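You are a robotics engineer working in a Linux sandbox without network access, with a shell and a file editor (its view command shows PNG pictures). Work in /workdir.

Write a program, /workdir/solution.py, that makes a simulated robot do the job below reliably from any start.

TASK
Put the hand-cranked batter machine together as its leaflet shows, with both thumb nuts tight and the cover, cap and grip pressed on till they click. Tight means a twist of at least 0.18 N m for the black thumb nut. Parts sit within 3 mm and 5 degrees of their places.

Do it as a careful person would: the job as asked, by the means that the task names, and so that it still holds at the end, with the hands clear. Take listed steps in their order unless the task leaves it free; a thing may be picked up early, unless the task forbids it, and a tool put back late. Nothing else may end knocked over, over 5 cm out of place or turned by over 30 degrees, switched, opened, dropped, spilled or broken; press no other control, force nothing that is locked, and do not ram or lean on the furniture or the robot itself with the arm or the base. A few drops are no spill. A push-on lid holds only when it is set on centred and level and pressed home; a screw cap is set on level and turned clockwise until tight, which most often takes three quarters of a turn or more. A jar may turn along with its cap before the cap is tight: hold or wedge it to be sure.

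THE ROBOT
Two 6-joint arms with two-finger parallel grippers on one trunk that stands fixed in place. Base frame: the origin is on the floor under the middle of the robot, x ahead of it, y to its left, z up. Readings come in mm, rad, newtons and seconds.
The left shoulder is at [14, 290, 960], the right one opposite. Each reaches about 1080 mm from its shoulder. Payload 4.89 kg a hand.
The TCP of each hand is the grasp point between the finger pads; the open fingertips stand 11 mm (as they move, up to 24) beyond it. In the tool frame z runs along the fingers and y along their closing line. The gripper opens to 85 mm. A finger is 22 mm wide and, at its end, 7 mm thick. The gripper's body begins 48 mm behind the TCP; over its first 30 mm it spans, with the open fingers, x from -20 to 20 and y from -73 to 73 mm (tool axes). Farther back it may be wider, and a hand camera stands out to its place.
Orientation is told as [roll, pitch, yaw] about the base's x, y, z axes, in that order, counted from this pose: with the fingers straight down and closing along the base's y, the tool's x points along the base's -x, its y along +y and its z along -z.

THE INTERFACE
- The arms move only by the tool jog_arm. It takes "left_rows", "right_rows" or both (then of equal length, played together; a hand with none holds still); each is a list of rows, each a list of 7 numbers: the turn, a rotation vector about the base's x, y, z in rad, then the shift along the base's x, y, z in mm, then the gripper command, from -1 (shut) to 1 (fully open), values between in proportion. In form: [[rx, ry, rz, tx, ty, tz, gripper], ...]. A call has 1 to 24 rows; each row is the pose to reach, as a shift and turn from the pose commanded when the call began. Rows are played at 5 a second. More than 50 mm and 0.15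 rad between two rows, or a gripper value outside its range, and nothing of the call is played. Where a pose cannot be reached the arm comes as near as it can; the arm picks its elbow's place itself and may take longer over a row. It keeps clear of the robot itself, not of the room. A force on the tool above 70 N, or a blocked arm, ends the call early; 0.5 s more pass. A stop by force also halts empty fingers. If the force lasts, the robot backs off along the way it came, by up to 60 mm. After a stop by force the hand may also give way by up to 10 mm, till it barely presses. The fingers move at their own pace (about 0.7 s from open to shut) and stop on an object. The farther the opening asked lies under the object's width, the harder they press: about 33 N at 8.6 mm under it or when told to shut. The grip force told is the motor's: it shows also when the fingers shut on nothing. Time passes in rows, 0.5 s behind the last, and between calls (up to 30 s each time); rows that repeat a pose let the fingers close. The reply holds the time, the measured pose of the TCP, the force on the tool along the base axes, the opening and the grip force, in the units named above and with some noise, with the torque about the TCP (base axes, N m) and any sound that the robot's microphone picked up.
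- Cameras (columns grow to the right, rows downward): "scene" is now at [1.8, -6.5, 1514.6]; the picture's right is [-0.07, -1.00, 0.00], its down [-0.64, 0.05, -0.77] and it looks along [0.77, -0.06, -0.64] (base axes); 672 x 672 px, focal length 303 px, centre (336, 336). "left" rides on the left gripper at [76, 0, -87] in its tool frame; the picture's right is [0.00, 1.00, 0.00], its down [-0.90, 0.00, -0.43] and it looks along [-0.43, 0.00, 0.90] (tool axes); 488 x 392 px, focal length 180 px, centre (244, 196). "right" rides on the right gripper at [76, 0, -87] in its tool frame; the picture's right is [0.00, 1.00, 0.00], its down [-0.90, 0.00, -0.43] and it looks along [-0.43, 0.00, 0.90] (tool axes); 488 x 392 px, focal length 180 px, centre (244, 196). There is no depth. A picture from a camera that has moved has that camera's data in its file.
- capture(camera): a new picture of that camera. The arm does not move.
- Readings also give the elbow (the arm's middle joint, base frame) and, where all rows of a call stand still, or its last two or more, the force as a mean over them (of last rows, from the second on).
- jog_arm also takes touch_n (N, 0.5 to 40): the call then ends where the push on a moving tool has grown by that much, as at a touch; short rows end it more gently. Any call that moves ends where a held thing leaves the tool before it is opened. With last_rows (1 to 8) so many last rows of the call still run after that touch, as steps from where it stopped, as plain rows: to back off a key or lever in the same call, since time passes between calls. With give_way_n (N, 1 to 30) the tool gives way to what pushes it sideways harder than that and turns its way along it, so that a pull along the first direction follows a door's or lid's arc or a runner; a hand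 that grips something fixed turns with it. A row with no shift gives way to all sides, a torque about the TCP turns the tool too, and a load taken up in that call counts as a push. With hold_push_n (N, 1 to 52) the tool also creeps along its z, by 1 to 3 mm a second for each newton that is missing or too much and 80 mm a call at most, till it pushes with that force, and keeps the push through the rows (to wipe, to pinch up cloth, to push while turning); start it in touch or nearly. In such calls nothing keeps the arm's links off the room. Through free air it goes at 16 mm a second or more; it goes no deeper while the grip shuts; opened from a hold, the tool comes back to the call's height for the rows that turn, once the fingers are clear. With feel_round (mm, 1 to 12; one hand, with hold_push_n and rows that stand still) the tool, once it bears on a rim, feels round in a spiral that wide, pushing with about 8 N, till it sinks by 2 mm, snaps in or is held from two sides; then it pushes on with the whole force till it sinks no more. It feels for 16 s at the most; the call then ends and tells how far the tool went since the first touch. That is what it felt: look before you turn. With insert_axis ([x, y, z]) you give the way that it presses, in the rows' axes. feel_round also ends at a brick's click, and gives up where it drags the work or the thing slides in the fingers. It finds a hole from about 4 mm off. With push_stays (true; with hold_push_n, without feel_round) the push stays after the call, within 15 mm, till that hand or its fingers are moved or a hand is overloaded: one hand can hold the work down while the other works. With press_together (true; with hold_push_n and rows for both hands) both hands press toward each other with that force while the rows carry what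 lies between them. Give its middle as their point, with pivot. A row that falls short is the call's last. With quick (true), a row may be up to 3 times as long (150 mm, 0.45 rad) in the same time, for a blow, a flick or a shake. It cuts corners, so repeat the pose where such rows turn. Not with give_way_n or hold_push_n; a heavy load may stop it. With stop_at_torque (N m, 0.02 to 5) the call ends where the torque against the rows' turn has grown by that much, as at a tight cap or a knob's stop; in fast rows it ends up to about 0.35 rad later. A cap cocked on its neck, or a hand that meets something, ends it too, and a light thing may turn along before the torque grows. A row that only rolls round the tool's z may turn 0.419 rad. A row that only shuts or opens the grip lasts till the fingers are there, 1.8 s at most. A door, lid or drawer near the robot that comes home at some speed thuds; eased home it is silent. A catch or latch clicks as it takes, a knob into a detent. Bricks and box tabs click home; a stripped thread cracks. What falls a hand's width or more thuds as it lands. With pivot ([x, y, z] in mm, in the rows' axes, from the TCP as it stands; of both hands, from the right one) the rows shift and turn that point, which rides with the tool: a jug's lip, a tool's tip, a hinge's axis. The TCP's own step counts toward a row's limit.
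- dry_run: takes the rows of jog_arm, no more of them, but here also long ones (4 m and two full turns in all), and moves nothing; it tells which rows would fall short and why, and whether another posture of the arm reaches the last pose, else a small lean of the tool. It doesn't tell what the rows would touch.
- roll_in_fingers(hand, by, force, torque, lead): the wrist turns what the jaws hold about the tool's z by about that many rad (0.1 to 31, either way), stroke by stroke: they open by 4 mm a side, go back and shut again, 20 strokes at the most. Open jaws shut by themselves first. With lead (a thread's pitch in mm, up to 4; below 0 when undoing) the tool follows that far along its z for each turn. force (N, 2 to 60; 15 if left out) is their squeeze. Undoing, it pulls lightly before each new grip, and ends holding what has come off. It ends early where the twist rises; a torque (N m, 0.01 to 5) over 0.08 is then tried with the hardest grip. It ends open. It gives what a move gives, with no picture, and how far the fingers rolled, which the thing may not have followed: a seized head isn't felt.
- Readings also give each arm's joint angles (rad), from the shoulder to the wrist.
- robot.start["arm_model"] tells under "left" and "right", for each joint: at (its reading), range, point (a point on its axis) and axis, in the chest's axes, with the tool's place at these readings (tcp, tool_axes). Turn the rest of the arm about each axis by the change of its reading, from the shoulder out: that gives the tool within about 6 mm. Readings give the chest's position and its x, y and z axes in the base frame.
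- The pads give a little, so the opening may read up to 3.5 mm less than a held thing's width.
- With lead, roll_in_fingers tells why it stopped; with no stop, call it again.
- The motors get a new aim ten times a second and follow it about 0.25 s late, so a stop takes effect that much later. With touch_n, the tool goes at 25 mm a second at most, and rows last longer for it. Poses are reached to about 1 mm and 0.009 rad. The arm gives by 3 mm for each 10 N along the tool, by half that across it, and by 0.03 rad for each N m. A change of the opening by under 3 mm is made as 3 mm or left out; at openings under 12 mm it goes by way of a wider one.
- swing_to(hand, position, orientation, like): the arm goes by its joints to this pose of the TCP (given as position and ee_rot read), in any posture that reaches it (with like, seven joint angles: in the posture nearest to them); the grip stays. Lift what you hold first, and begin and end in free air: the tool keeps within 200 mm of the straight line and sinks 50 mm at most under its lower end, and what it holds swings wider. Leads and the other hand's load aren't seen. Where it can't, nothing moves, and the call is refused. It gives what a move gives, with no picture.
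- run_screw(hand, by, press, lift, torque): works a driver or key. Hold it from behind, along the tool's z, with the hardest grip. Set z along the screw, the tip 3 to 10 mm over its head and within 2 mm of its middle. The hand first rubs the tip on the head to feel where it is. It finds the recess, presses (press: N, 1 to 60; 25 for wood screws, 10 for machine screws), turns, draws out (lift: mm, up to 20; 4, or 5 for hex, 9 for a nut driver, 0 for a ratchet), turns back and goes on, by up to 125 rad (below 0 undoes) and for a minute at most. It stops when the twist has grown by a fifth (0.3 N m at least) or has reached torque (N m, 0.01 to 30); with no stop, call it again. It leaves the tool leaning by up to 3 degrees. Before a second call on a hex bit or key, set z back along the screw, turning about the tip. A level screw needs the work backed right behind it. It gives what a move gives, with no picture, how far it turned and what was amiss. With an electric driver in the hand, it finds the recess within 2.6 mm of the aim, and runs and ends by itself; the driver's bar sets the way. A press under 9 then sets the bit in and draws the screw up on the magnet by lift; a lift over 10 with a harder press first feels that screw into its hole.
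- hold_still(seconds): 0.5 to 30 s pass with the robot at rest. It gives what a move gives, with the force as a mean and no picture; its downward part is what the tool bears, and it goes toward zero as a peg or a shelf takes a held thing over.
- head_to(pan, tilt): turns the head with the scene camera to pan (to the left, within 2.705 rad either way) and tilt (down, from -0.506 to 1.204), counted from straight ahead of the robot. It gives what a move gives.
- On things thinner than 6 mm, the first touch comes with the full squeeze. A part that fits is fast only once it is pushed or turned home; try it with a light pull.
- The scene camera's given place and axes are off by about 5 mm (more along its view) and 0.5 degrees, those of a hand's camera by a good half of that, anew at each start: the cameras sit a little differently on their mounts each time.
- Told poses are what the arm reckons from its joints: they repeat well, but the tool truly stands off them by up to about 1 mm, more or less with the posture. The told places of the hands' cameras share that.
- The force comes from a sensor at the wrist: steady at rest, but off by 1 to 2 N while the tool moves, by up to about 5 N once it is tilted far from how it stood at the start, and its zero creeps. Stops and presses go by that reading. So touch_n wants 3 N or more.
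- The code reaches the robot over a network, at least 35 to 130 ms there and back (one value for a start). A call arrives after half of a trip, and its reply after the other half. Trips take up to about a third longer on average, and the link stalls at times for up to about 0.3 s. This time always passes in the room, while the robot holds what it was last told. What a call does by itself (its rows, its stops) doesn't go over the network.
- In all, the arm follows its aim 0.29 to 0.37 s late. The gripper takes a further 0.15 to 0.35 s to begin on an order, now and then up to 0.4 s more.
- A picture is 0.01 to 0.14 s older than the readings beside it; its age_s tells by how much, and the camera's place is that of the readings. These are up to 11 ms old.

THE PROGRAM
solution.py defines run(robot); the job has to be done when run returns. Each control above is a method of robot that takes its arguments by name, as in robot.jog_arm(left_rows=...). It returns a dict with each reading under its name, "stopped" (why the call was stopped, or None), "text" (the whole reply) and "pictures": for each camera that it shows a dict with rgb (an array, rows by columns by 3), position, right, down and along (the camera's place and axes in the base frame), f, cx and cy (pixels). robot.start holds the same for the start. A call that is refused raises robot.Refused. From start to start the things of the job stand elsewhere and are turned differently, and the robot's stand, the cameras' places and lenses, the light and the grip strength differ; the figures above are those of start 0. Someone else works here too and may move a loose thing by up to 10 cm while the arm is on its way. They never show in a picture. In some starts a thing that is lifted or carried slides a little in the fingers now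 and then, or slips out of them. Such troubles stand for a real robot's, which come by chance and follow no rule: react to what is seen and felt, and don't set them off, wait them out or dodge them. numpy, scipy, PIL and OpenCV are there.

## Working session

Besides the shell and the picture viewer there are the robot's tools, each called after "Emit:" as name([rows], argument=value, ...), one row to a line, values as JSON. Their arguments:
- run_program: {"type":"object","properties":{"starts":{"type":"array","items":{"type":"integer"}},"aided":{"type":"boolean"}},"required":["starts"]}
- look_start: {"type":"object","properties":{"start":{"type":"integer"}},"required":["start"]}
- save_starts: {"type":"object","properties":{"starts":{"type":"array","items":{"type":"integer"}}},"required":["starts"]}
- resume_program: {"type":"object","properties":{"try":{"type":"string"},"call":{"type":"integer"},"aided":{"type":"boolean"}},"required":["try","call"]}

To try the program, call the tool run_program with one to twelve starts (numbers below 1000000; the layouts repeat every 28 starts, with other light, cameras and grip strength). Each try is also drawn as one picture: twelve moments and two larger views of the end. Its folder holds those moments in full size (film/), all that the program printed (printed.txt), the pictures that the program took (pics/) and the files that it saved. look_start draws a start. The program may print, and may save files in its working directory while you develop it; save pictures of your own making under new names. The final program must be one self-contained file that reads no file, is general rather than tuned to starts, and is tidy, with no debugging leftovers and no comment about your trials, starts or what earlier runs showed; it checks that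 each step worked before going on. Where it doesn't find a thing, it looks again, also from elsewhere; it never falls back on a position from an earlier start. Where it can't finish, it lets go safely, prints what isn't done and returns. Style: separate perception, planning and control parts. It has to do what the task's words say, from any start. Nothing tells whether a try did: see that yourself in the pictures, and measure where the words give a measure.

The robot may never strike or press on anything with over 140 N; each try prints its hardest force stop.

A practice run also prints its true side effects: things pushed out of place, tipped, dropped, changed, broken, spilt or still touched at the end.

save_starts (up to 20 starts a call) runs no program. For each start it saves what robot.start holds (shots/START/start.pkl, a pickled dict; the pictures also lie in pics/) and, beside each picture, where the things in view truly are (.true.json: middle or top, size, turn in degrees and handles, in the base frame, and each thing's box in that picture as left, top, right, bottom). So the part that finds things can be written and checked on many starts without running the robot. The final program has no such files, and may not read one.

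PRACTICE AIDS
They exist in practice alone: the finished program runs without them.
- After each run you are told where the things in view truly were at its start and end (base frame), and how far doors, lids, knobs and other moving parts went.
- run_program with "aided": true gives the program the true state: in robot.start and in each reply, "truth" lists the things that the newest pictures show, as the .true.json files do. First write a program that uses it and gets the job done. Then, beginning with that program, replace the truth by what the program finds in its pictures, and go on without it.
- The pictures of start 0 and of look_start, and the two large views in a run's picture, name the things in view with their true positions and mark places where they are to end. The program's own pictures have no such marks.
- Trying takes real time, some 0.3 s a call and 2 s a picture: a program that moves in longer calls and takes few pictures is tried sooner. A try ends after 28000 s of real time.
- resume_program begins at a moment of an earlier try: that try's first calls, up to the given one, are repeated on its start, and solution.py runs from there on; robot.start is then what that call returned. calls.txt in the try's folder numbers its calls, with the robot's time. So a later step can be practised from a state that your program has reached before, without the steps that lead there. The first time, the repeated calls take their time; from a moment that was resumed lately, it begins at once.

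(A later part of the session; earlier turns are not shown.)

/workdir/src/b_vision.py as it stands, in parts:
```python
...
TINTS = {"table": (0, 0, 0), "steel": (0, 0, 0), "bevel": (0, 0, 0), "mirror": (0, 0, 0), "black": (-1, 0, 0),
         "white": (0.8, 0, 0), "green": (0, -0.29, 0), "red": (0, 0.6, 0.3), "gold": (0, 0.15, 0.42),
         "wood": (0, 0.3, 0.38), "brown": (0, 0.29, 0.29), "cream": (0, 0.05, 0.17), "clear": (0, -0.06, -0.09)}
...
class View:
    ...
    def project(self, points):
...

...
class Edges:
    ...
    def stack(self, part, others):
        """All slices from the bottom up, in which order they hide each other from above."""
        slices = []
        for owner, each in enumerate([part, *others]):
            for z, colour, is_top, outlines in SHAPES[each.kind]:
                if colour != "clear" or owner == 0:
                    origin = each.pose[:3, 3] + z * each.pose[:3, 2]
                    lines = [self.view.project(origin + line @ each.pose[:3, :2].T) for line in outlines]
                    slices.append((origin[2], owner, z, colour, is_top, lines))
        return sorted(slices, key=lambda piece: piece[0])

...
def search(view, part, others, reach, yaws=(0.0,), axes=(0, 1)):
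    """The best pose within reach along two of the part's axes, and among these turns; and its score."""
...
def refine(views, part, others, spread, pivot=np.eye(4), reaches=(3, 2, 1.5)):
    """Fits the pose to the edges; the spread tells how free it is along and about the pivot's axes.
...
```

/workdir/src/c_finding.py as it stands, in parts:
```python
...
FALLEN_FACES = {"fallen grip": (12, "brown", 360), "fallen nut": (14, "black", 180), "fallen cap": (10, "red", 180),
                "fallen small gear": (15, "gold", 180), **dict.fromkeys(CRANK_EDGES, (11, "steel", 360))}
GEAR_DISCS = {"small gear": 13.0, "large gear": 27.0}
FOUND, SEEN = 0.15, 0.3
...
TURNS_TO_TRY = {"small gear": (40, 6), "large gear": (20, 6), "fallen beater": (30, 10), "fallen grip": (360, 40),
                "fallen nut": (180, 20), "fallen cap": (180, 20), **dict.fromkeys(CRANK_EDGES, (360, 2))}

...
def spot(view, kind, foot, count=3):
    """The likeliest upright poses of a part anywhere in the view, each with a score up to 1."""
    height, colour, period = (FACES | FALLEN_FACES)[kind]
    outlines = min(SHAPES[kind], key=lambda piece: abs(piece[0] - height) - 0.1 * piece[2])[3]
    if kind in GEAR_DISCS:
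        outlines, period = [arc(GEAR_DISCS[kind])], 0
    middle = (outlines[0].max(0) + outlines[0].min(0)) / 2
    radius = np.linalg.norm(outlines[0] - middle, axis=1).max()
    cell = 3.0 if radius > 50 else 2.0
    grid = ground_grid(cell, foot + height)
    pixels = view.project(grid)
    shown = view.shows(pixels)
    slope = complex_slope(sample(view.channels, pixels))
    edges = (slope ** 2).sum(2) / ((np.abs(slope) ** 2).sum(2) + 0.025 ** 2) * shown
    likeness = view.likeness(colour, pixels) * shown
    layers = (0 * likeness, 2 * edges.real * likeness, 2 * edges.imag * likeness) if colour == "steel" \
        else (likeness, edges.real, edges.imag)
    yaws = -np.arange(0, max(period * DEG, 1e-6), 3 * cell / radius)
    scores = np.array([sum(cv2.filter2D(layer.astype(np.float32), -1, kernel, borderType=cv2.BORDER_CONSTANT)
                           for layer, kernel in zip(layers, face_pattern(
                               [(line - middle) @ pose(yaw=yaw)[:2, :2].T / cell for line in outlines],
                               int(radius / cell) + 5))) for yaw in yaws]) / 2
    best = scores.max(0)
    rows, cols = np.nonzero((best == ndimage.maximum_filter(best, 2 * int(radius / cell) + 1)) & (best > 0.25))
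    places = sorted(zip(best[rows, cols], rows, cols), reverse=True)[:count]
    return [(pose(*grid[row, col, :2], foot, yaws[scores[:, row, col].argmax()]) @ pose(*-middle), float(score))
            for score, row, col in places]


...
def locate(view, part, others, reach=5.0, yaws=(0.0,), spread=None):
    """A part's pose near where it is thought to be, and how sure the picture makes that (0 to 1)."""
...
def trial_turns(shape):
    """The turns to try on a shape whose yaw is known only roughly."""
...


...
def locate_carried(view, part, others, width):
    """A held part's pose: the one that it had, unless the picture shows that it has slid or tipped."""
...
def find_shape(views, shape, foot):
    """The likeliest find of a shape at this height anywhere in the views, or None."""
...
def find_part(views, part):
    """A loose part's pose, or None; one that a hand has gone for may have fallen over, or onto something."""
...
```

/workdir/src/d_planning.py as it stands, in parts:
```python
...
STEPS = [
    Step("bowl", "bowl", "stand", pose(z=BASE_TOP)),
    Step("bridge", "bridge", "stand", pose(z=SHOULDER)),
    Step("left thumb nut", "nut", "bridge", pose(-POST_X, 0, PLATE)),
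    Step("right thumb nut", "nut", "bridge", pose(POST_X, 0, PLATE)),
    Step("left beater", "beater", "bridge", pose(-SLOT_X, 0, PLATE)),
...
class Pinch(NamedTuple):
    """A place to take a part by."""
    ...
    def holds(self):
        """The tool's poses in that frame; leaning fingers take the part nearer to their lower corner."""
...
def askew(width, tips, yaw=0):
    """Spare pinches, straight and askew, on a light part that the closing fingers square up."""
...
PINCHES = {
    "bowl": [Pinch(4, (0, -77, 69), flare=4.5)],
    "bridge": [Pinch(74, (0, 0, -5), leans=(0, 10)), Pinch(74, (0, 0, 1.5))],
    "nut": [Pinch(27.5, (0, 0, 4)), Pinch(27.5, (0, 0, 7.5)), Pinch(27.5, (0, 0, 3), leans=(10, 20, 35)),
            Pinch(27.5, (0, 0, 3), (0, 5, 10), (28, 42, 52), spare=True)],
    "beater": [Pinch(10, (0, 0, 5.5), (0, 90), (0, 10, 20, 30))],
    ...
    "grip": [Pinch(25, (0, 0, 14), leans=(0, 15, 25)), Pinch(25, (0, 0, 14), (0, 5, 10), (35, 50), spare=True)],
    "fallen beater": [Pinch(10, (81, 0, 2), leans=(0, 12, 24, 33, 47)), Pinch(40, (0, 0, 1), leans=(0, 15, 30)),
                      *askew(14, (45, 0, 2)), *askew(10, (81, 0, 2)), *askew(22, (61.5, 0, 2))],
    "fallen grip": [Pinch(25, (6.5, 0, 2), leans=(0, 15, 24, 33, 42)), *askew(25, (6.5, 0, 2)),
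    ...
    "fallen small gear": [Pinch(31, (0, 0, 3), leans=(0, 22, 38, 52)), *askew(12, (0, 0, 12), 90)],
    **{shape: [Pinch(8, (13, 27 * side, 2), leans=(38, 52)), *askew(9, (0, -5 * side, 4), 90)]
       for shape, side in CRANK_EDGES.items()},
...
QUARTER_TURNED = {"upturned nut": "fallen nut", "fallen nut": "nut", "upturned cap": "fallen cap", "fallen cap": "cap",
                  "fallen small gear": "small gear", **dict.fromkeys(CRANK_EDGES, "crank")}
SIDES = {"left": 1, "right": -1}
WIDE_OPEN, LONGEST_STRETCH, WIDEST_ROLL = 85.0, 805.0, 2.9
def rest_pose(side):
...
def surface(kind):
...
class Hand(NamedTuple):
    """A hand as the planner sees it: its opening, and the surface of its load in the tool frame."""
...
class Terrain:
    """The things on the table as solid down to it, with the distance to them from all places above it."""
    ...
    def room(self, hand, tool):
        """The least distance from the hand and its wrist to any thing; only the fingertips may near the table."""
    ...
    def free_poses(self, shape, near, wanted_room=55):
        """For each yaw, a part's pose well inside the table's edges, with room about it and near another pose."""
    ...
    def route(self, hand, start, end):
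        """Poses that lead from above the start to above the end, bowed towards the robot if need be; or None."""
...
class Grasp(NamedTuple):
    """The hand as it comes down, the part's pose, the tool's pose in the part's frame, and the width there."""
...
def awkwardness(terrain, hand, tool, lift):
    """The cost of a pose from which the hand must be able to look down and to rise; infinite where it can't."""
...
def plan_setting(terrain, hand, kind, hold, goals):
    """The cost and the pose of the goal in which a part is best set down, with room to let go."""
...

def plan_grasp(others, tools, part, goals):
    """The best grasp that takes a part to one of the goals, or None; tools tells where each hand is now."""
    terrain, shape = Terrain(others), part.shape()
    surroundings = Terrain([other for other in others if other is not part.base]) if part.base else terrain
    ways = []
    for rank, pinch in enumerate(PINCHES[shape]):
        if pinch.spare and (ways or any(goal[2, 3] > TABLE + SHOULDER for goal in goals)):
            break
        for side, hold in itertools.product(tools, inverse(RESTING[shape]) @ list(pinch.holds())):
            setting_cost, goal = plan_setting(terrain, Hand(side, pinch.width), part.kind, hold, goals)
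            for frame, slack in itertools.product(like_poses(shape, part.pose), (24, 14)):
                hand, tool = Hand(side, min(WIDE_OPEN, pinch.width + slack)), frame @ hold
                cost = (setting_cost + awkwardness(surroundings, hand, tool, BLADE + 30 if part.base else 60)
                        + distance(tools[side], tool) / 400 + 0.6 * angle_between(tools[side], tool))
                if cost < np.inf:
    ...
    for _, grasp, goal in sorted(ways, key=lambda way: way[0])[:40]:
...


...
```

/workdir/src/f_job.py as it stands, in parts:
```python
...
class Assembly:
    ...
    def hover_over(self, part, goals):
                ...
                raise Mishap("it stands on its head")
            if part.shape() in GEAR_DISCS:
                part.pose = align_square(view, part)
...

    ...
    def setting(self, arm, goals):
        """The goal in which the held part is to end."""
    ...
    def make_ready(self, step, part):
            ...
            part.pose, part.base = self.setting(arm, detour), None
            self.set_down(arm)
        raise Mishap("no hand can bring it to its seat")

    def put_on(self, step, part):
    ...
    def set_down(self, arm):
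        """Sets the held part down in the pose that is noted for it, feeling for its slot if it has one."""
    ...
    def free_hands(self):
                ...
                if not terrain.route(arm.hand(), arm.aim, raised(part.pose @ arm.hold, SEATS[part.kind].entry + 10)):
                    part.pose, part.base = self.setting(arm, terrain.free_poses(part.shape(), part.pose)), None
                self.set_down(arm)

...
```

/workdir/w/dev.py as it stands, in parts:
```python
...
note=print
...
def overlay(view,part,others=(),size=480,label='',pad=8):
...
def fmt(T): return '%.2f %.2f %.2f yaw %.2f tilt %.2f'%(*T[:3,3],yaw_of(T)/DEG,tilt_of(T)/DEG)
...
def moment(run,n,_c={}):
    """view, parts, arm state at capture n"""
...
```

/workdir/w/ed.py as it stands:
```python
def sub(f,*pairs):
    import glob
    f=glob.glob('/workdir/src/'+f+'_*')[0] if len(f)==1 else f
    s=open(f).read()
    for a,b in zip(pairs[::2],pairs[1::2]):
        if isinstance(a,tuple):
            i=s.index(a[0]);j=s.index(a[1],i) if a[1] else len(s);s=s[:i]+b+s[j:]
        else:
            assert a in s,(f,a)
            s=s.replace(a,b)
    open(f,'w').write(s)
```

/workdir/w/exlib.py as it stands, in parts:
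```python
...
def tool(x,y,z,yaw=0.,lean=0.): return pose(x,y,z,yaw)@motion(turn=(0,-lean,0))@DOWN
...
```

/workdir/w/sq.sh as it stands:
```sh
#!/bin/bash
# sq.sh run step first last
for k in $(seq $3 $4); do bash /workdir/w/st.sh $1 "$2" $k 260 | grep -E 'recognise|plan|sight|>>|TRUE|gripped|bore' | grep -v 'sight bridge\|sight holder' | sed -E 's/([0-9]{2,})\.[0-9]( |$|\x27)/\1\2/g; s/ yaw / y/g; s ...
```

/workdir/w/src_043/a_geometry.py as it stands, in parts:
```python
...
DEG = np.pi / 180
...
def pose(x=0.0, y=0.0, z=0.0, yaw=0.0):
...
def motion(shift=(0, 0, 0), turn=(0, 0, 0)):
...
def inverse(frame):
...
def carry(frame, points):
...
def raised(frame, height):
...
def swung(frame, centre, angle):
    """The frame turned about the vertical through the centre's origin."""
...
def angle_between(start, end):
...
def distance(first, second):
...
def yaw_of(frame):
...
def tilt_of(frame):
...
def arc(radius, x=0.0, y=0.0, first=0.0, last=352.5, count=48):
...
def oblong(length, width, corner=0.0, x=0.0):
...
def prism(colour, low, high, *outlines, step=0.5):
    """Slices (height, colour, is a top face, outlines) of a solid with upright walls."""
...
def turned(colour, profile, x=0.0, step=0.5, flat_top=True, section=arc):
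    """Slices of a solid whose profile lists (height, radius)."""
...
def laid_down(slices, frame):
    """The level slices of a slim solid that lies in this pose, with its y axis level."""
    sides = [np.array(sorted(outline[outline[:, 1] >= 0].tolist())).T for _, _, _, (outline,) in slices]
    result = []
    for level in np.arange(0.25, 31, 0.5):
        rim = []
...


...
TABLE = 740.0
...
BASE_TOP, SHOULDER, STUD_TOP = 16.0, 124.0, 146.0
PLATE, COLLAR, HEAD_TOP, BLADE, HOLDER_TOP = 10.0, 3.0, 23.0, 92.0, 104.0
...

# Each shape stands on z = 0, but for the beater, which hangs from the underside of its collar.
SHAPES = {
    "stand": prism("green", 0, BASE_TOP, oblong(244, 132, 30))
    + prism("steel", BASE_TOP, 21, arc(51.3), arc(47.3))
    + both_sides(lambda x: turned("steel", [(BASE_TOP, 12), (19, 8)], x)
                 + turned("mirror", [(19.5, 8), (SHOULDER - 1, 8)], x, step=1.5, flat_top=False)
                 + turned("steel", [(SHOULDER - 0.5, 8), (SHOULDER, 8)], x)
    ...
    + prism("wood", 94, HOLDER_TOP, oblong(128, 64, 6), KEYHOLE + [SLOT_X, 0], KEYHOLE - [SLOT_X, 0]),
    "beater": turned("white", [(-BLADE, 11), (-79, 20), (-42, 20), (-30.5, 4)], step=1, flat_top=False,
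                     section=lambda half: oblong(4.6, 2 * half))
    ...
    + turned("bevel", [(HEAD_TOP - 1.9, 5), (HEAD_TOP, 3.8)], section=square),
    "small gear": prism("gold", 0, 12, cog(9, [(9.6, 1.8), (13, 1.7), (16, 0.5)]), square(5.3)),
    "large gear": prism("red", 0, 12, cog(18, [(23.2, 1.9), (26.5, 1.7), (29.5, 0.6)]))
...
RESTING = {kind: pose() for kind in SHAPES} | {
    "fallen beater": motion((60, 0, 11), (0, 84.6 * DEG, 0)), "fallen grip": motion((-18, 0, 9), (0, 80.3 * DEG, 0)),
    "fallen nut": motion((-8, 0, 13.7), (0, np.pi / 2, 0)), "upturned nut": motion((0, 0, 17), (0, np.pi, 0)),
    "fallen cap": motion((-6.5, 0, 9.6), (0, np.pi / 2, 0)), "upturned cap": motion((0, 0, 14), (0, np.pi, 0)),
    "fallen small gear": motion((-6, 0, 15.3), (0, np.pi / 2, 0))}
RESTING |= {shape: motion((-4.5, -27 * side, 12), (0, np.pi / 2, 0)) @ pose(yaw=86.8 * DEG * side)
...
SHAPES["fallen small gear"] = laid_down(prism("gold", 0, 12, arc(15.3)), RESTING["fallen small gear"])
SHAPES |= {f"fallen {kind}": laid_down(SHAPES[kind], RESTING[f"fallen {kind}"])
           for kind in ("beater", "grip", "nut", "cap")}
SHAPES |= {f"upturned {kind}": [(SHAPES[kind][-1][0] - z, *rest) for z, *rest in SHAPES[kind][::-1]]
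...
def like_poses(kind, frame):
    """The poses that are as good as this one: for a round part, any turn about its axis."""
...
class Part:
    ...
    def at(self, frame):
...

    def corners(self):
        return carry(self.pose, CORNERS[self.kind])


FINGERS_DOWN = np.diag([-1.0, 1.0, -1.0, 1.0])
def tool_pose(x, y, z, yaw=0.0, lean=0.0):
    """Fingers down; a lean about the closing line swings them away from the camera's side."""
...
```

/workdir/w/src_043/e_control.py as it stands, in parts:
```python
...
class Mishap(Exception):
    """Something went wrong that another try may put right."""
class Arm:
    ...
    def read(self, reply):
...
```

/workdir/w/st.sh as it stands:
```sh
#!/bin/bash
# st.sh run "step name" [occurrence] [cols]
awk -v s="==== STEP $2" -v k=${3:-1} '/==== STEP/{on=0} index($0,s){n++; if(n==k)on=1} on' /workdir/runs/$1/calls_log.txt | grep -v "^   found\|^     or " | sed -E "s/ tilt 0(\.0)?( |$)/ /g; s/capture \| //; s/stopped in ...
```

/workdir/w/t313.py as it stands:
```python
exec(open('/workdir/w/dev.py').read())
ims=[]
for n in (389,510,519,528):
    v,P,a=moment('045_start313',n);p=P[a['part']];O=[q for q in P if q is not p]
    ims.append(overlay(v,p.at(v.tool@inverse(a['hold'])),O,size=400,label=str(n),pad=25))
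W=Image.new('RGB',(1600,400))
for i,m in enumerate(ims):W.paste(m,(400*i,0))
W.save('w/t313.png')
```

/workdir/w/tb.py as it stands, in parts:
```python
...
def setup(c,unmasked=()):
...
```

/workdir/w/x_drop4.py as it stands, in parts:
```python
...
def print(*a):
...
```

```bash
cd /workdir && cat > w/tb5.py <<'EOF'
exec(open('/workdir/w/dev.py').read());note=lambda *a:None
import re
for d in sorted(glob.glob('runs/04[45]_*'))[int(sys.argv[1])::3]:
    run=d[5:];L=open(d+'/calls_log.txt').read().splitlines();ns=[]
    for i,l in enumerate(L):
        m=re.search(r'carried beater \S+ \S+ (\S+)',l)
        if m and float(m[1])>975 and 'capture' in L[i-1]: ns.append(int(L[i-1].split()[0][1:]))
    for n in ns:
        v,P,a=moment(run,n);log=moment.__defaults__[0][run][0]
        T=[t for t in log[n][2]['truth'] if 'paddle' in t['name'] and t['centre'][2]>940]
        if not T: continue
        p=P[a['part']];O=[q for q in P if q is not p];h=p.at(v.tool@inverse(a['hold']))
        E=[h.pose]
        for tint in (0.8,0,-0.3):
            TINTS['white']=(tint,0,0);E.append(locate_carried(v,h,O,a['width']))
        print(run[9:],n,round(tilt_of(v.tool@FINGERS_DOWN)/DEG),T[0]['tilt'],*['%.1f %.1f'%(np.linalg.norm((carry(F,(0,0,-34.5))-T[0]['centre'])[:2]),abs(tilt_of(F)/DEG-T[0]['tilt'])) for F in E],flush=True)
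    moment.__defaults__[0].clear()
EOF
for k in 0 1 2; do python w/tb5.py $k > /tmp/tb5_$k.txt & done; wait; python - <<'EOF'
import numpy as np
A=np.concatenate([np.loadtxt('/tmp/tb5_%d.txt'%k) for k in range(3)]);np.set_printoptions(precision=2,suppress=True)
print('cols: nominal, white, any, dark (mm, deg)')
for nm,m in (('upright',A[:,2]<25),('leaning',A[:,2]>=25)): print(nm,m.sum(),'mean',A[m,4:].mean(0),'p90',np.percentile(A[m,4:],90,axis=0),'max',A[m,4:].max(0))
EOF
```

```text
cols: nominal, white, any, dark (mm, deg)
upright 10 mean [1.36 0.25 1.36 0.25 1.36 0.25 3.32 2.67] p90 [1.95 0.57 1.95 0.57 1.95 0.57 8.51 6.37] max [ 3.3  1.2  3.3  1.2  3.3  1.2 10.4 10.6]
leaning 44 mean [2.88 2.33 3.72 2.31 2.41 1.62 4.46 3.17] p90 [5.28 6.7  8.32 7.19 4.27 3.28 8.47 5.07] max [ 6.5 10.5 13.9 10.5  6.5 10.5 17.9 16.7]
```

```bash
cd /workdir; cat /tmp/tb5_*.txt | awk '$3>=25 && ($9>3.5 || $10>2.8)' | sort
```

```text
306 262 51 2 4.0 1.3 4.0 1.3 4.0 1.3 4.6 0.5
312 409 52 0 3.7 0.0 3.7 0.0 3.7 0.0 7.2 3.7
314 217 52 4 4.2 4.0 1.8 0.7 4.2 4.0 4.2 4.0
314 226 49 3 3.2 3.0 3.2 3.0 3.2 3.0 1.4 0.0
314 235 48 3 2.6 2.9 4.7 5.4 2.6 2.9 2.5 2.8
314 272 51 3 3.2 3.0 2.3 0.7 3.2 3.0 5.8 0.4
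316 380 51 2 3.9 1.6 3.9 1.6 3.9 1.6 6.3 3.4
316 400 48 2 4.4 1.8 4.4 1.8 4.4 1.8 8.4 4.4
316 437 52 11 6.5 10.5 6.5 10.5 6.5 10.5 8.6 9.9
316 448 52 11 6.3 10.5 6.3 10.5 6.3 10.5 9.2 3.5
316 456 52 10 6.2 10.0 6.2 10.0 6.2 10.0 7.9 3.5
316 491 51 2 4.3 2.0 4.3 2.0 4.3 2.0 7.1 3.6
319 418 52 4 3.4 3.4 0.5 0.2 3.4 3.4 3.4 3.4
```

```bash
cd /workdir && sed -i "s/for n in (389,510,519,528):/for r,n in ((316,437),(316,400),(314,217),(319,418)):/; s/moment('045_start313',n)/moment('045_start%d'%r,n)/; s/size=400/size=300/; s/(1600,400)/(1200,300)/; s/400\*i/300*i/" w/t313.py && python w/t313.py
```

```text
(no output)
```

View /workdir/w/t313.png

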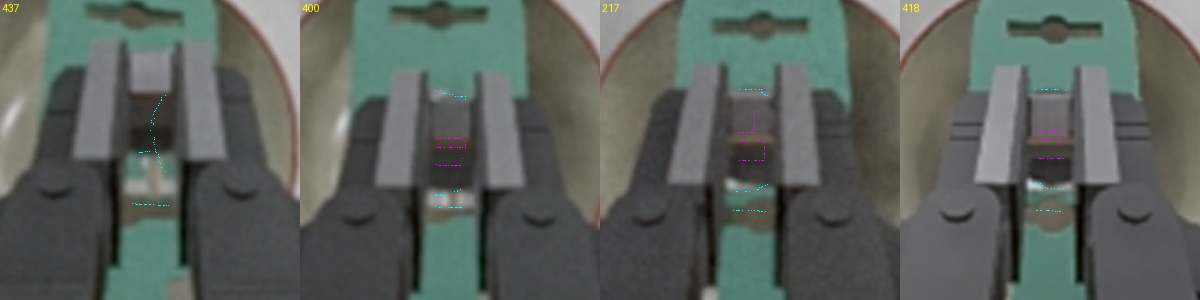

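```bash
cd /workdir && cat > w/tb6.py <<'EOF'
exec(open('/workdir/w/dev.py').read());note=lambda *a:None
import re
cnt=0
for d in sorted(glob.glob('runs/0[23][0579]_*/log.pkl'))[int(sys.argv[1])::3]:
    d=d[:-8];run=d[5:]
    if run<'027': continue
    L=open(d+'/calls_log.txt').read().splitlines()
    ns=[int(L[i-1].split()[0][1:]) for i,l in enumerate(L) if 'carried beater' in l and 'capture' in L[i-1]]
    for n in ns:
        try: v,P,a=moment(run,n)
        except Exception: continue
        p=P[a['part']];O=[q for q in P if q is not p];h=p.at(v.tool@inverse(a['hold']));E=[];cnt+=1
        for tint in (0.8,0):
            TINTS['white']=(tint,0,0);E.append(locate_carried(v,h,O,a['width']))
        D=[carry(F,(0,0,-92))-carry(h.pose,(0,0,-92)) for F in E]
        if np.abs(D).max()>.01: print(run,n,'z%.0f lean %.0f'%(h.pose[2,3],tilt_of(v.tool@FINGERS_DOWN)/DEG),D[0].round(1),D[1].round(1),flush=True)
    moment.__defaults__[0].clear()
print('count',cnt)
EOF
for k in 0 1 2; do timeout 550 python w/tb6.py $k > /tmp/tb6_$k.txt & done; wait; cat /tmp/tb6_*.txt | sort
```

```text
027_start116 174 z994 lean 20 [ 0.5  0.2 -5.5] [ 0.6  0.3 -5.2]
027_start118 171 z994 lean 10 [ 0.6 -0.  -4.3] [ 0.6 -0.1 -4.2]
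027_start121 152 z993 lean 10 [ 0.7 -0.3 -4.4] [ 0.6 -0.4 -4.3]
027_start126 160 z877 lean 21 [ 0.4 -0.2 -2.8] [ 0.4 -0.2 -2.8]
027_start126 181 z881 lean 11 [ 0.5  0.1 -6.6] [ 0.5  0.1 -6.6]
029_start129 232 z878 lean 20 [ 0.4  0.3 -4.6] [ 0.4  0.3 -4.6]
029_start129 235 z993 lean 20 [ 0.   0.7 -8.4] [ 0.6  1.1 -9. ]
029_start131 150 z993 lean 10 [ 0.1  0.1 -5.1] [ 0.2  0.1 -4.5]
029_start131 170 z994 lean 10 [ 0.   0.3 -4.5] [ 0.5 -0.  -4.3]
029_start133 150 z993 lean 10 [-0.2  0.1 -4.8] [-0.4  0.  -4.3]
count 30
count 32
count 32
```

```bash
cd /workdir && echo 319l; bash w/sq.sh 045_start319 "left thumb nut" 2 5 140 | head -40; echo 312c; bash w/sq.sh 045_start312 "crank" 2 5 140 | head -30; grep -h "TRUE" runs/045_start31[15]/calls_log.txt | grep "tilt [5-9][0-9]" | grep -v "|.*|" | sed 's/.*TRUE//' | sort | uniq -c | sort -rn | head -4
```

```text
319l
#59	TRUE 656,-43 z736 y-86 t90 | TRUE 667,-69 z740 y-97 
 recognise fallen nut 663 -43 753 y-174 t90 -> ('fallen nut', '662 -42 753 y3.5 t90')
 plan fallen nut ('right', 51.5) 639 -38 765 y164 t52 room 6 cost 18 set 655 240 765 y160 t52
 sight nut 661 -42 753 y-2.9 t90 q 0.75 moved 1.3
>> left thumb nut: the fingers didn't close on it as they should
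#84	TRUE 656,-43 z736 y-87 t90 | TRUE 667,-69 z740 y-97 
 recognise fallen nut 664 -42 753 y-173 t90 -> ('fallen nut', '663 -41 753 y5.7 t90')
 plan fallen nut ('right', 51.5) 643 -40 767 y169 t42 room 4 cost 20 set 658 239 767 y160 t42
 sight nut 662 -42 753 y6.5 t90 q 0.63 moved 1.1
>> left thumb nut: the fingers didn't close on it as they should
#107	TRUE 655,-43 z736 y-84 t90 | TRUE 669,-68 z740 y-98 
 recognise fallen nut 663 -42 753 y-167 t90 -> ('fallen nut', '662 -41 753 y4.9 t90')
 plan fallen nut ('left', 41) 648 -31 768 y118 t42 room 9 cost 18 set 740 227 768 y35 t42
 sight nut 662 -41 753 y9.5 t90 q 0.53 moved 0.9
 plan fallen nut ('left', 31) 650 -27 766 y104 t52 room 6 cost 20 set 681 246 766 y45 t52
 sight nut 662 -41 753 y9.8 t90 q 0.52 moved 0.8
#130	TRUE 656,-43 z736 y-84 t91 | TRUE 670,-68 z740 y-98 
 gripped nut 660 -42 753 y-119 t89 q 0.86 
 plan fallen nut ('left', 51.5) 662 242 768 y-45 t38 room 101 cost 5.9 set 682 242 758 y30 t52
#139	TRUE 673,234 z736 y-133 t90 | TRUE 670,-68 z740 y-98 
 sight nut 676 230 753 y142 t90 q 0.96 moved 1.1
#143	TRUE 673,234 z736 y-134 t90 | TRUE 670,-68 z740 y-98 
 gripped nut 676 231 753 y-26 t90 q 0.75 
>> left thumb nut: the hand can't set it in as it is held
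#151	TRUE 673,234 z736 y-143 t90 | TRUE 670,-68 z740 y-98 
 recognise fallen nut 667 240 753 y132 t90 -> ('fallen nut', '667 240 753 y129 t90')
 plan fallen nut ('left', 51.5) 678 226 768 y127 t38 room 9 cost 9.6 set 682 242 758 y30 t52
 sight nut 667 240 753 y129 t90 q 0.00 moved 0.0
>> left thumb nut: it isn't where it was
312c
#529	TRUE 642,44 z740 y-88 
 recognise crank 640 67 740 y-87 -> ('crank', '641 69 740 y-87 t0.0')
 plan crank ('right', 39) 641 46 768 y92 t10 room 12 cost 3.7 set 777 -54 931 y102 t10
 sight crank 641 69 740 y-87 q 0.68 moved 0.3
 gripped crank 641 69 740 y-88 q 0.74 
>> crank: it slipped out of the fingers
#554	TRUE 677,41 z737 y-96 t90
 recognise crank 931 -84 740 y-7.9 -> ('crank', '854 -74 740 y-11 t0.0')
 plan crank ('right', 32) 905 -92 780 y-101 t30 room 4 cost 21 set 772 -276 780 y45 t30
 sight crank 853 -73 740 y-12 q 0.24 moved 0.6
>> crank: it isn't where it was
#572	TRUE 677,41 z737 y-96 t90
 recognise crank 904 -82 740 y1.2 -> ('crank', '854 -73 740 y-11 t0.0')
 plan crank ('right', 32) 905 -92 780 y-101 t30 room 4 cost 21 set 772 -276 780 y45 t30
 sight crank 853 -74 740 y-11 q 0.43 moved 0.5
>> crank: the fingers didn't close on it as they should
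#595	TRUE 677,41 z737 y-96 t90
 recognise crank 911 -87 740 y-1.6 -> False
 plan crank ('right', 32) 955 -98 778 y-136 t45 room 4 cost 24 set 805 -301 778 y-75 t45
 sight crank 918 -81 740 y-1.2 q 0.53 moved 9.9
>> crank: no hand can get at it
```

```bash
cd /workdir && cat > /tmp/e3.py <<'EOF'
exec(open('w/ed.py').read())
sub('a',
('    "beater": turned("white"','    "small gear": prism("gold"'),'''    "beater": beater("steel"),
''',
'''
# Each shape stands on z = 0, but for the beater, which hangs from the underside of its collar.
''','''

def beater(blade_colour):
    """Slices of a beater; its blade shines white when it lies flat."""
    return (turned(blade_colour, [(-BLADE, 11), (-79, 20), (-42, 20), (-30.5, 4)], step=1, flat_top=False,
                   section=lambda half: oblong(4.6, 2 * half))
            + turned("steel", [(-30, 3.5), (-10.5, 3.5), (-10, 7), (-0.5, 7)], step=1, flat_top=False)
            + turned("steel", [(0.1, 11), (COLLAR, 11)])
            + turned("steel", [(COLLAR, 5), (HEAD_TOP - 2, 5)], flat_top=False, section=square)
            + turned("bevel", [(HEAD_TOP - 1.9, 5), (HEAD_TOP, 3.8)], section=square))


# Each shape stands on z = 0, but for the beater, which hangs from the underside of its collar.
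''',
'''SHAPES |= {f"fallen {kind}": laid_down(SHAPES[kind], RESTING[f"fallen {kind}"])
           for kind in ("beater", "grip", "nut", "cap")}''',
'''SHAPES["fallen beater"] = laid_down(beater("white"), RESTING["fallen beater"])
SHAPES |= {f"fallen {kind}": laid_down(SHAPES[kind], RESTING[f"fallen {kind}"]) for kind in ("grip", "nut", "cap")}''')
sub('d',
'''[Pinch(10, (81, 0, 2), leans=(0, 12, 24, 33, 47)), Pinch(40, (0, 0, 1), leans=(0, 15, 30)),
                      *askew(14, (45, 0, 2)), *askew(10, (81, 0, 2)), *askew(22, (61.5, 0, 2))],''',
'''[Pinch(10, (81, 0, 2), leans=(47, 52)), Pinch(10, (81, 0, 2), leans=(0, 12)),
                      Pinch(10, (81, 0, 2), leans=(24, 33)), Pinch(40, (0, 0, 1), leans=(0, 15, 30)),
                      *askew(14, (45, 0, 2)), *askew(10, (81, 0, 2)), *askew(22, (61.5, 0, 2))],''',
('def plan_grasp(',None),
'''def grasp_options(terrain, surroundings, tools, part, goals):
    """The grasps that take a part from among its surroundings and set it in a goal: cost, grasp and goal."""
    shape, found = part.shape(), False
    for rank, pinch in enumerate(PINCHES[shape]):
        if pinch.spare and (found or any(goal[2, 3] > TABLE + SHOULDER for goal in goals)):
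            return
        for side, hold in itertools.product(tools, inverse(RESTING[shape]) @ list(pinch.holds())):
            setting_cost, goal = plan_setting(terrain, Hand(side, pinch.width), part.kind, hold, goals)
            if setting_cost == np.inf:
                continue
            for frame, slack in itertools.product(like_poses(shape, part.pose), (24, 14)):
                hand, tool = Hand(side, min(WIDE_OPEN, pinch.width + slack)), frame @ hold
                cost = (setting_cost + awkwardness(surroundings, hand, tool, BLADE + 30 if part.base else 60)
                        + distance(tools[side], tool) / 400 + 0.6 * angle_between(tools[side], tool))
                if cost < np.inf:
                    found = True
                    yield cost + 2 * rank - slack / 10, Grasp(hand, frame, hold, pinch.width), goal


def plan_grasp(others, tools, part, goals):
    """The best grasp that takes a part to one of the goals, or None; tools tells where each hand is now."""
    terrain = Terrain(others)
    surroundings = Terrain([other for other in others if other is not part.base]) if part.base else terrain
    for _, grasp, goal in sorted(grasp_options(terrain, surroundings, tools, part, goals), key=lambda way: way[0])[:40]:
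        loaded = Hand(grasp.hand.side, grasp.width, carry(inverse(grasp.hold), surface(part.kind)))
        if terrain.route(loaded, grasp.frame @ grasp.hold, goal @ grasp.hold):
            note("plan", part.shape(), grasp.hand[:2], fmt(grasp.frame @ grasp.hold @ FINGERS_DOWN), "room %.0f cost %.1f set" % (surroundings.room(grasp.hand, grasp.frame @ grasp.hold), _), fmt(goal @ grasp.hold @ FINGERS_DOWN))
            return grasp
    return None


def plan_detour(others, tools, part, goals):
    """The poses on a free place by way of which a part has to go if it can't go straight to the goals; or None.

    A small part that has landed wrongly gets a quarter turn towards upright, where there is room for that.
    """
    def leads_on(frame):
        return part.at(frame).shape() in QUARTER_TURNED or all(
            any(grasp_options(terrain, terrain, tools, part.at(swung(frame, frame, skew)), goals))
            for skew in (-0.12, 0.12))

    terrain, shape = Terrain(others), part.shape()
    if shape not in QUARTER_TURNED and plan_grasp(others, tools, part, goals):
        return None
    wishes = (part.pose, 110), (part.pose, 55), (pose(750, -300, TABLE), 30), (pose(750, 200, TABLE), 30)
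    for next_shape, wish in itertools.product(filter(None, (QUARTER_TURNED.get(shape), shape)), wishes):
        detour = list(filter(leads_on, terrain.free_poses(next_shape, *wish)))
        if detour and plan_grasp(others, tools, part, detour):
            return detour
    return None


def plan_putting_down(terrain, hand, part, hold):
    """A pose on a free place for a held part: as it lay before, or else as it hangs from the upright hand."""
    def hanging(frame):
        tool = frame @ hold
        frame = tool_pose(*tool[:3, 3], yaw_of(tool @ FINGERS_DOWN)) @ inverse(hold)
        return raised(frame, TABLE - part.at(frame).corners()[:, 2].min())

    frames = terrain.free_poses(part.shape(), part.pose, 110) or [part.pose]
    cost, frame = plan_setting(terrain, hand, part.kind, hold, frames)
    return frame if cost < np.inf else plan_setting(terrain, hand, part.kind, hold, list(map(hanging, frames)))[1]


''')
sub('f','''self.setting(arm, terrain.free_poses(part.shape(), part.pose)), None''','''plan_putting_down(terrain, arm.hand(), part, arm.hold), None''')
EOF
python /tmp/e3.py; cat > w/t45.py <<'EOF'
exec(open('/workdir/w/dev.py').read())
tools={s:rest_pose(s) for s in SIDES}
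def case(run,n,kind,k,pick=None):
    v,P,a=moment(run,n);b=[p for p in P if p.kind==kind and (pick is None or pick(p))][0];O=[p for p in P if p is not b]
    st=[p for p in P if p.kind==STEPS[k].base][0];goals=like_poses(kind,st.pose@STEPS[k].offset)
    print('==',run,kind,fmt(b.pose))
    for _ in range(4):
        t=time.time();D=plan_detour(O,tools,b,goals);print(' detour',D and len(D),'%.0fs'%(time.time()-t))
        if not D:break
        global note;note=lambda *a:None;g=plan_grasp(O,tools,b,D);note=print
        b.pose=plan_setting(Terrain(O),Hand(g.hand.side,g.width),kind,g.hold,D)[1]
case('045_start318',108,'bridge',1)
case('045_start311',327,'beater',4,lambda p:p.pose[2,3]<800)
v,P,a=moment('045_start313',534);p=P[a['part']];T=Terrain([q for q in P if q is not p]);H=Hand('right',a['width'],carry(inverse(a['hold']),surface('beater')))
F=plan_putting_down(T,H,p,a['hold']);print('313',fmt(F),fmt(F@a['hold']@FINGERS_DOWN),bool(T.route(H,v.tool,raised(F@a['hold'],102))),bool(T.route(H,v.tool,raised(p.pose@a['hold'],102))),fmt(p.pose@a['hold']@FINGERS_DOWN))
import re
L=open('runs/045_start319/calls_log.txt').read().splitlines();i=[i for i,l in enumerate(L) if 'sight nut' in l and 'q 0.00' in l][0];n=int(L[i-1].split()[0][1:])
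v,P,a=moment('045_start319',n)
for p in P:
    if p.pose[1,3]>100: print(p.shape(),fmt(p.pose))
p=[p for p in P if p.shape()=='fallen nut'][0];print(v.project(p.pose[:3,3]),fmt(v.camera))
Image.fromarray((np.clip(v.rgb*.65*(0.6+0.4*v.free[...,None]),0,1)*255).astype('u1')).save('w/t313.png')
EOF
python w/t45.py
```

```text
== 045_start318 bridge 730.03 251.79 740.00 yaw 0.14 tilt 0.00
plan bridge ('left', 85.0) 730.03 251.79 757.02 yaw 0.14 tilt 0.00 room 87 cost 5.6 set 730.00 -185.00 757.02 yaw -15.00 tilt 0.00
 detour 8 2s
plan bridge ('right', 85.0) 730.00 -185.00 757.02 yaw -15.00 tilt 0.00 room 6 cost 10.4 set 822.25 -23.81 881.02 yaw -95.40 tilt 0.00
 detour None 1s
== 045_start311 beater 752.74 -408.70 751.00 yaw -150.93 tilt 84.60
plan fallen beater ('right', 34) 734.38 -418.90 767.40 yaw 29.07 tilt 0.00 room 46 cost 3.0 set 606.76 259.04 767.40 yaw 15.00 tilt 0.00
 detour 5 2s
plan fallen beater ('left', 34) 598.26 256.76 769.29 yaw 15.00 tilt 33.00 room 76 cost 9.7 set 754.68 32.25 905.39 yaw 89.95 tilt 51.60
 detour None 1s
313 607.09 240.74 829.52 yaw -166.14 tilt 15.32 603.38 240.00 870.64 yaw -166.37 tilt 0.00 True False 844.91 -197.57 761.42 yaw -113.37 tilt 70.06
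fallen nut 667.00 240.91 753.70 yaw 129.09 tilt 90.00
rest 924.17 109.92 740.00 yaw -82.14 tilt 0.00
[241.99 180.96] 747.44 131.99 835.20 yaw -142.82 tilt 116.43
```

View /workdir/w/t313.png

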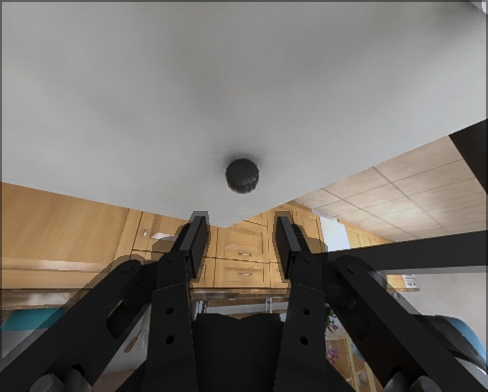

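```bash
cd /workdir && cat > /tmp/e4.py <<'EOF'
exec(open('w/ed.py').read())
sub('b','''        """All slices from the bottom up, in which order they hide each other from above."""''','''        """The slices below the camera from the bottom up, in which order they hide each other from it."""''',
'''                if colour != "clear" or owner == 0:
                    origin = each.pose[:3, 3] + z * each.pose[:3, 2]
''','''                origin = each.pose[:3, 3] + z * each.pose[:3, 2]
                if owner == 0 or colour != "clear" and origin[2] < self.view.camera[2, 3]:
''')
sub('d','''        tool = frame @ hold
        frame = tool_pose(*tool[:3, 3], yaw_of(tool @ FINGERS_DOWN)) @ inverse(hold)
''','''        frame = tool_pose(*part.at(frame).corners().mean(0), yaw_of(frame @ hold @ FINGERS_DOWN)) @ inverse(hold)
''')
EOF
python /tmp/e4.py; cat > w/t45b.py <<'EOF'
exec(open('/workdir/w/dev.py').read())
L=open('runs/045_start319/calls_log.txt').read().splitlines();i=[i for i,l in enumerate(L) if 'sight nut' in l and 'q 0.00' in l][0];n=int(L[i-1].split()[0][1:])
v,P,a=moment('045_start319',n);p=[p for p in P if p.shape()=='fallen nut'][0]
F,q=locate(v,p,[q for q in P if q is not p],20,trial_turns(p.shape()));print(fmt(F),q)
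EOF
python w/t45b.py; python w/cases44.py 045; cat w/v44.py; cat > w/tg.py <<'EOF'
exec(open('/workdir/w/tb.py').read())
import collections
print(sorted(collections.Counter((c['kind'],int(round(c['true'][4]/15)*15)) for c in C).items()))
ims=[]
for c in C:
    if c['kind']=='large gear' and c['true'][4]>20:
        print(c['run'],c['true']);views,P=setup(c,('large gear',))
        for v in views[:2]:
            x,y=v.project(np.array(c['true'][:3],float));ims.append(cv2.resize(cv2.getRectSubPix((np.clip(v.rgb*.65,0,1)*255).astype('u1'),(70,70),(x,y)),(210,210),interpolation=cv2.INTER_CUBIC))
Image.fromarray(np.hstack(ims)).save('w/t313.png')
EOF
python w/tg.py
```

```text
667.82 239.81 753.70 yaw 128.56 tilt 90.00 0.975
70
exec(open('/workdir/w/dev.py').read())
import re
def block(run,step,k):
    return [b for b in open(f'/workdir/runs/{run}/calls_log.txt').read().split('==== STEP ') if b.startswith(step)][k-1]
def caps(run,step,k): return [int(x) for x in re.findall(r'#(\d+) capture',block(run,step,k))]
def crop(v,p,half=110,size=250):
    c=v.project(np.array(p,float));h=half*v.f/np.linalg.norm(p-v.camera[:3,3]);s=size/2/h
    return cv2.warpAffine((np.clip(v.rgb*.65,0,1)**.8*255).astype('u1'),np.array([[s,0,size/2-c[0]*s],[0,s,size/2-c[1]*s]]),(size,size),flags=cv2.INTER_CUBIC)
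if __name__=='__main__':
    rows=[]
    for run,step,p in eval(sys.argv[1]):
        run=sys.argv[2]+'_start%d'%run;ns=caps(run,step,2)
        row=[crop(moment(run,n)[0],np.array(p)) for n in (ns[0],ns[1],ns[2],ns[min(4,len(ns)-1)],ns[-1])];moment.__defaults__[0].clear()
        cv2.putText(row[0],run[9:],(2,14),0,.5,(255,255,0));rows.append(np.hstack(row))
    cv2.imwrite('/workdir/w/v44.png',np.vstack(rows)[...,::-1])
[(('beater', 60), 1), (('beater', 75), 6), (('beater', 90), 43), (('beater', 120), 1), (('bowl', 0), 5), (('bridge', 0), 7), (('bridge', 15), 1), (('cap', 0), 9), (('cap', 90), 1), (('cap', 180), 5), (('cover', 0), 15), (('cover', 15), 2), (('cover', 165), 1), (('crank', 0), 18), (('crank', 15), 1), (('crank', 90), 5), (('grip', 0), 4), (('grip', 75), 12), (('grip', 135), 2), (('grip', 180), 2), (('large gear', 0), 14), (('large gear', 120), 3), (('nut', 0), 36), (('nut', 90), 7), (('nut', 180), 7), (('small gear', 0), 27), (('small gear', 165), 1), (('small gear', 180), 2)]
044_start307 (750.0, -304.0, 756.0, 87.0, 126)
045_start311 (701.0, -166.0, 756.0, 128.0, 126)
045_start315 (698.0, -224.0, 756.0, 122.0, 126)
```

View /workdir/w/t313.png

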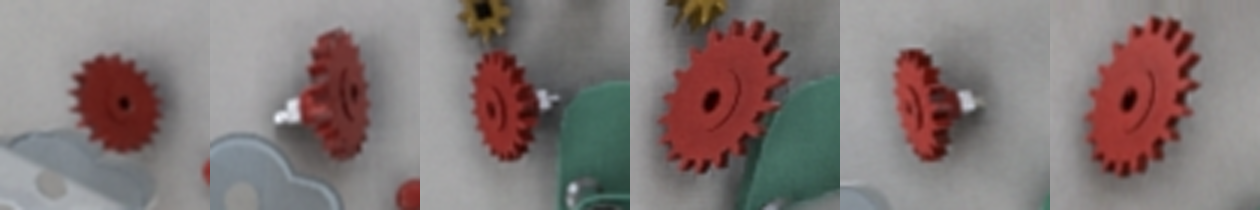

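```bash
cd /workdir && cat > /tmp/e5.py <<'EOF'
exec(open('w/ed.py').read())
sub('a','np.arange(0.25, 31, 0.5)','np.arange(0.25, 56, 0.5)',
'The level slices of a slim solid','The level slices of a small solid',
'''    "fallen small gear": motion((-6, 0, 15.3), (0, np.pi / 2, 0))}''',
'''    "fallen small gear": motion((-6, 0, 15.3), (0, np.pi / 2, 0)),
    "fallen large gear": motion((-4.9, 0, 30.5), (0, 126 * DEG, 0)),
    "large gear about to settle": motion((0, 0, 16.9), (0, 35 * DEG, 0))}''',
'''SHAPES["fallen beater"] =''','''SHAPES["large gear about to settle"] = SHAPES["large gear"]
SHAPES["fallen large gear"] = laid_down([(z, colour, False, (arc(28.5),) if z < 12.1 else outlines)
                                         for z, colour, _, outlines in SHAPES["large gear"]],
                                        RESTING["fallen large gear"])
SHAPES["fallen beater"] =''',
'''    def corners(self):''','''    def resting_pose(self):
        """The pose that it takes when it is let go of on the table."""
        resting = RESTING[self.shape()]
        frame = self.pose @ inverse(resting)
        return pose(*frame[:2, 3], TABLE, yaw_of(frame)) @ resting

    def corners(self):''')
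sub('c','''(15, "gold", 180), **dict''','''(15, "gold", 180), "fallen large gear": (27, "red", 360),
                **dict''',
'''"fallen cap": (180, 20), **dict''','''"fallen cap": (180, 20), "fallen large gear": (360, 40),
                **dict''',
'''    if kind in GEAR_DISCS:
        outlines, period = [arc(GEAR_DISCS[kind])], 0''','''    if kind in DISCS:
        outlines, period = [arc(DISCS[kind])], 0''',
'''GEAR_DISCS = {"small gear": 13.0, "large gear": 27.0}''','''DISCS = {"small gear": 13.0, "large gear": 27.0, "fallen large gear": 24.0}     # spotted as discs of this radius''')
sub('f','part.shape() in GEAR_DISCS','part.shape() in ("small gear", "large gear")',
'''            self.set_down(arm)
        raise Mishap("no hand''','''            self.set_down(arm)
            part.pose = part.resting_pose()
        raise Mishap("no hand''')
sub('d','''    **{shape: [Pinch(8,''','''    "fallen large gear": [Pinch(58.5, (-7, 0, 17), leans=(30, 39, 52, 60)), *askew(58.5, (0, 0, 15))],
    **{shape: [Pinch(8,''',
'''"fallen small gear": "small gear", **dict''','''"fallen small gear": "small gear", "fallen large gear": "large gear about to settle",
                  **dict''')
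EOF
python /tmp/e5.py; cat > w/tg2.py <<'EOF'
exec(open('/workdir/w/tb.py').read())
tools={s:rest_pose(s) for s in SIDES}
for c in C:
    if c['kind']=='large gear':
        views,P=setup(c,('large gear','small gear','nut','grip','cap','cover','crank'));b=[p for p in P if p.kind=='large gear'][0];b.handled=True
        N=[];note=lambda *a:N.append(a)
        F=find_part(views,b);print(c['run'],c['true'][4],[re.sub(r' [-\d. ]+yaw.*tilt \S+','',x) for x in N[0][2:]],F is not None and (b.at(F).shape(),(carry(F,(0,0,24.5))-c['true'][:3]).round()),flush=True)
        if c['true'][4]>20 and F is not None:
            b.pose=F;O=[p for p in P if p is not b];goals=[[p for p in P if p.kind=='bridge'][0].pose@STEPS[8].offset];print('  axis',np.arctan2(F[1,2],F[0,2])/DEG)
            for _ in range(4):
                note=print;D=plan_detour(O,tools,b,goals);note=lambda *a:None
                if not D:break
                g=plan_grasp(O,tools,b,D);b.pose=plan_setting(Terrain(O),Hand(g.hand.side,g.width),b.kind,g.hold,D)[1];b.pose=b.resting_pose()
EOF
python w/tg2.py
```

```text
023_start33 0 ['| large 0.43 0.55', '| large 0.38 0.37', '| fallen 0.22 0.23'] ('large gear', array([ 0., -1.,  0.]))
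023_start34 0 ['| large 0.52 0.54', '| large 0.35 0.26', '| fallen 0.35 0.26'] ('large gear', array([-0., -1.,  0.]))
023_start35 0 ['| large 0.42 0.62', '| large 0.39 0.37', '| fallen 0.28 0.23'] ('large gear', array([0., 1., 0.]))
023_start36 0 ['| large 0.53 0.52', '| large 0.45 0.33', '| fallen 0.23 0.24'] ('large gear', array([-1., -0.,  0.]))
023_start38 0 ['| large 0.40 0.53', '| large 0.39 0.33', '| fallen 0.31 0.31'] ('large gear', array([ 1., -1.,  0.]))
023_start39 0 ['| large 0.52 0.52', '| large 0.33 0.31', '| fallen 0.33 0.25'] ('large gear', array([ 1., -1.,  0.]))
023_start40 0 ['| large 0.56 0.54', '| large 0.50 0.36', '| fallen 0.23 0.27'] ('large gear', array([-2., -1.,  0.]))
023_start41 0 ['| large 0.60 0.59', '| large 0.44 0.39', '| fallen 0.31 0.29'] ('large gear', array([-0., -1.,  0.]))
044_start301 0 ['| large 0.48 0.53', '| large 0.37 0.30', '| fallen 0.35 0.29'] ('large gear', array([-1., -1.,  0.]))
044_start304 0 ['| large 0.39 0.56', '| large 0.35 0.28', '| fallen 0.21 0.22'] ('large gear', array([ 1., -1.,  0.]))
044_start307 126 ['| large 0.33 0.29', '| large 0.27 0.30', '| fallen 0.39 0.40'] False
044_start309 0 ['| large 0.34 0.56', '| large 0.34 0.33', '| fallen 0.31 0.27'] ('large gear', array([1., 0., 0.]))
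045_start310 0 ['| large 0.55 0.59', '| large 0.46 0.31', '| fallen 0.33 0.22'] ('large gear', array([-1.,  0.,  1.]))
045_start311 126 ['| large 0.20 0.21', '| large 0.23 0.26', '| fallen 0.28 0.47'] False
045_start312 0 ['| large 0.34 0.54', '| large 0.29 0.33', '| fallen 0.21 0.31'] ('large gear', array([-0.,  1.,  0.]))
045_start315 126 ['| large 0.21 0.24', '| large 0.21 0.21', '| fallen 0.25 0.57'] ('fallen large gear', array([-0.,  6.,  0.]))
  axis 98.29613100264457
plan fallen large gear ('right', 82.5) 699.00 -228.26 777.95 yaw 98.30 tilt 52.00 room 18 cost 7.2 set 693.40 201.19 766.69 yaw 30.00 tilt 39.00
plan large gear ('left', 34) 698.11 203.91 796.92 yaw 30.00 tilt 10.00 room 108 cost 3.5 set 806.77 -49.66 930.92 yaw -92.02 tilt 10.00
045_start317 0 ['| large 0.32 0.57', '| large 0.33 0.34', '| fallen 0.22 0.27'] ('large gear', array([1., 1., 0.]))
```

```bash
cd /workdir; cat > w/tg3.py <<'EOF'
exec(open('/workdir/w/tb.py').read())
ims=[]
for c in C:
    if c['kind']=='large gear' and c['true'][4]>20:
        views,P=setup(c,('large gear','small gear','nut','grip','cap','cover','crank'))
        f=find_shape(views,'fallen large gear',740.);G,s=refine(views,f.shape,[],(5,5,0,0,0,.3),reaches=(5,4,3,2,1.5))
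        print(fmt(f.shape.pose),'%.2f'%f.support,'|',fmt(G),'%.2f'%s,(carry(G@RESTING['fallen large gear'],(0,0,24.5))-c['true'][:3]).round(1))
        ims+=[np.array(overlay(v,f.shape.at(G),size=220)) for v in views[:2]]
Image.fromarray(np.hstack(ims)).save('w/t313.png')
EOF
python w/tg3.py
```

```text
750.26 -294.28 740.00 yaw -101.77 tilt 0.00 0.40 | 748.83 -293.74 740.00 yaw -78.59 tilt 0.00 0.52 [ 1.8 -4.4  0.1]
702.10 -176.15 740.00 yaw 97.90 tilt 0.00 0.47 | 703.44 -178.61 740.00 yaw 99.61 tilt 0.00 0.45 [-0.1  2.1  0.1]
699.73 -233.24 740.00 yaw 98.30 tilt 0.00 0.57 | 699.68 -237.56 740.00 yaw 97.26 tilt 0.00 0.57 [-0.2  1.2  0.1]
```

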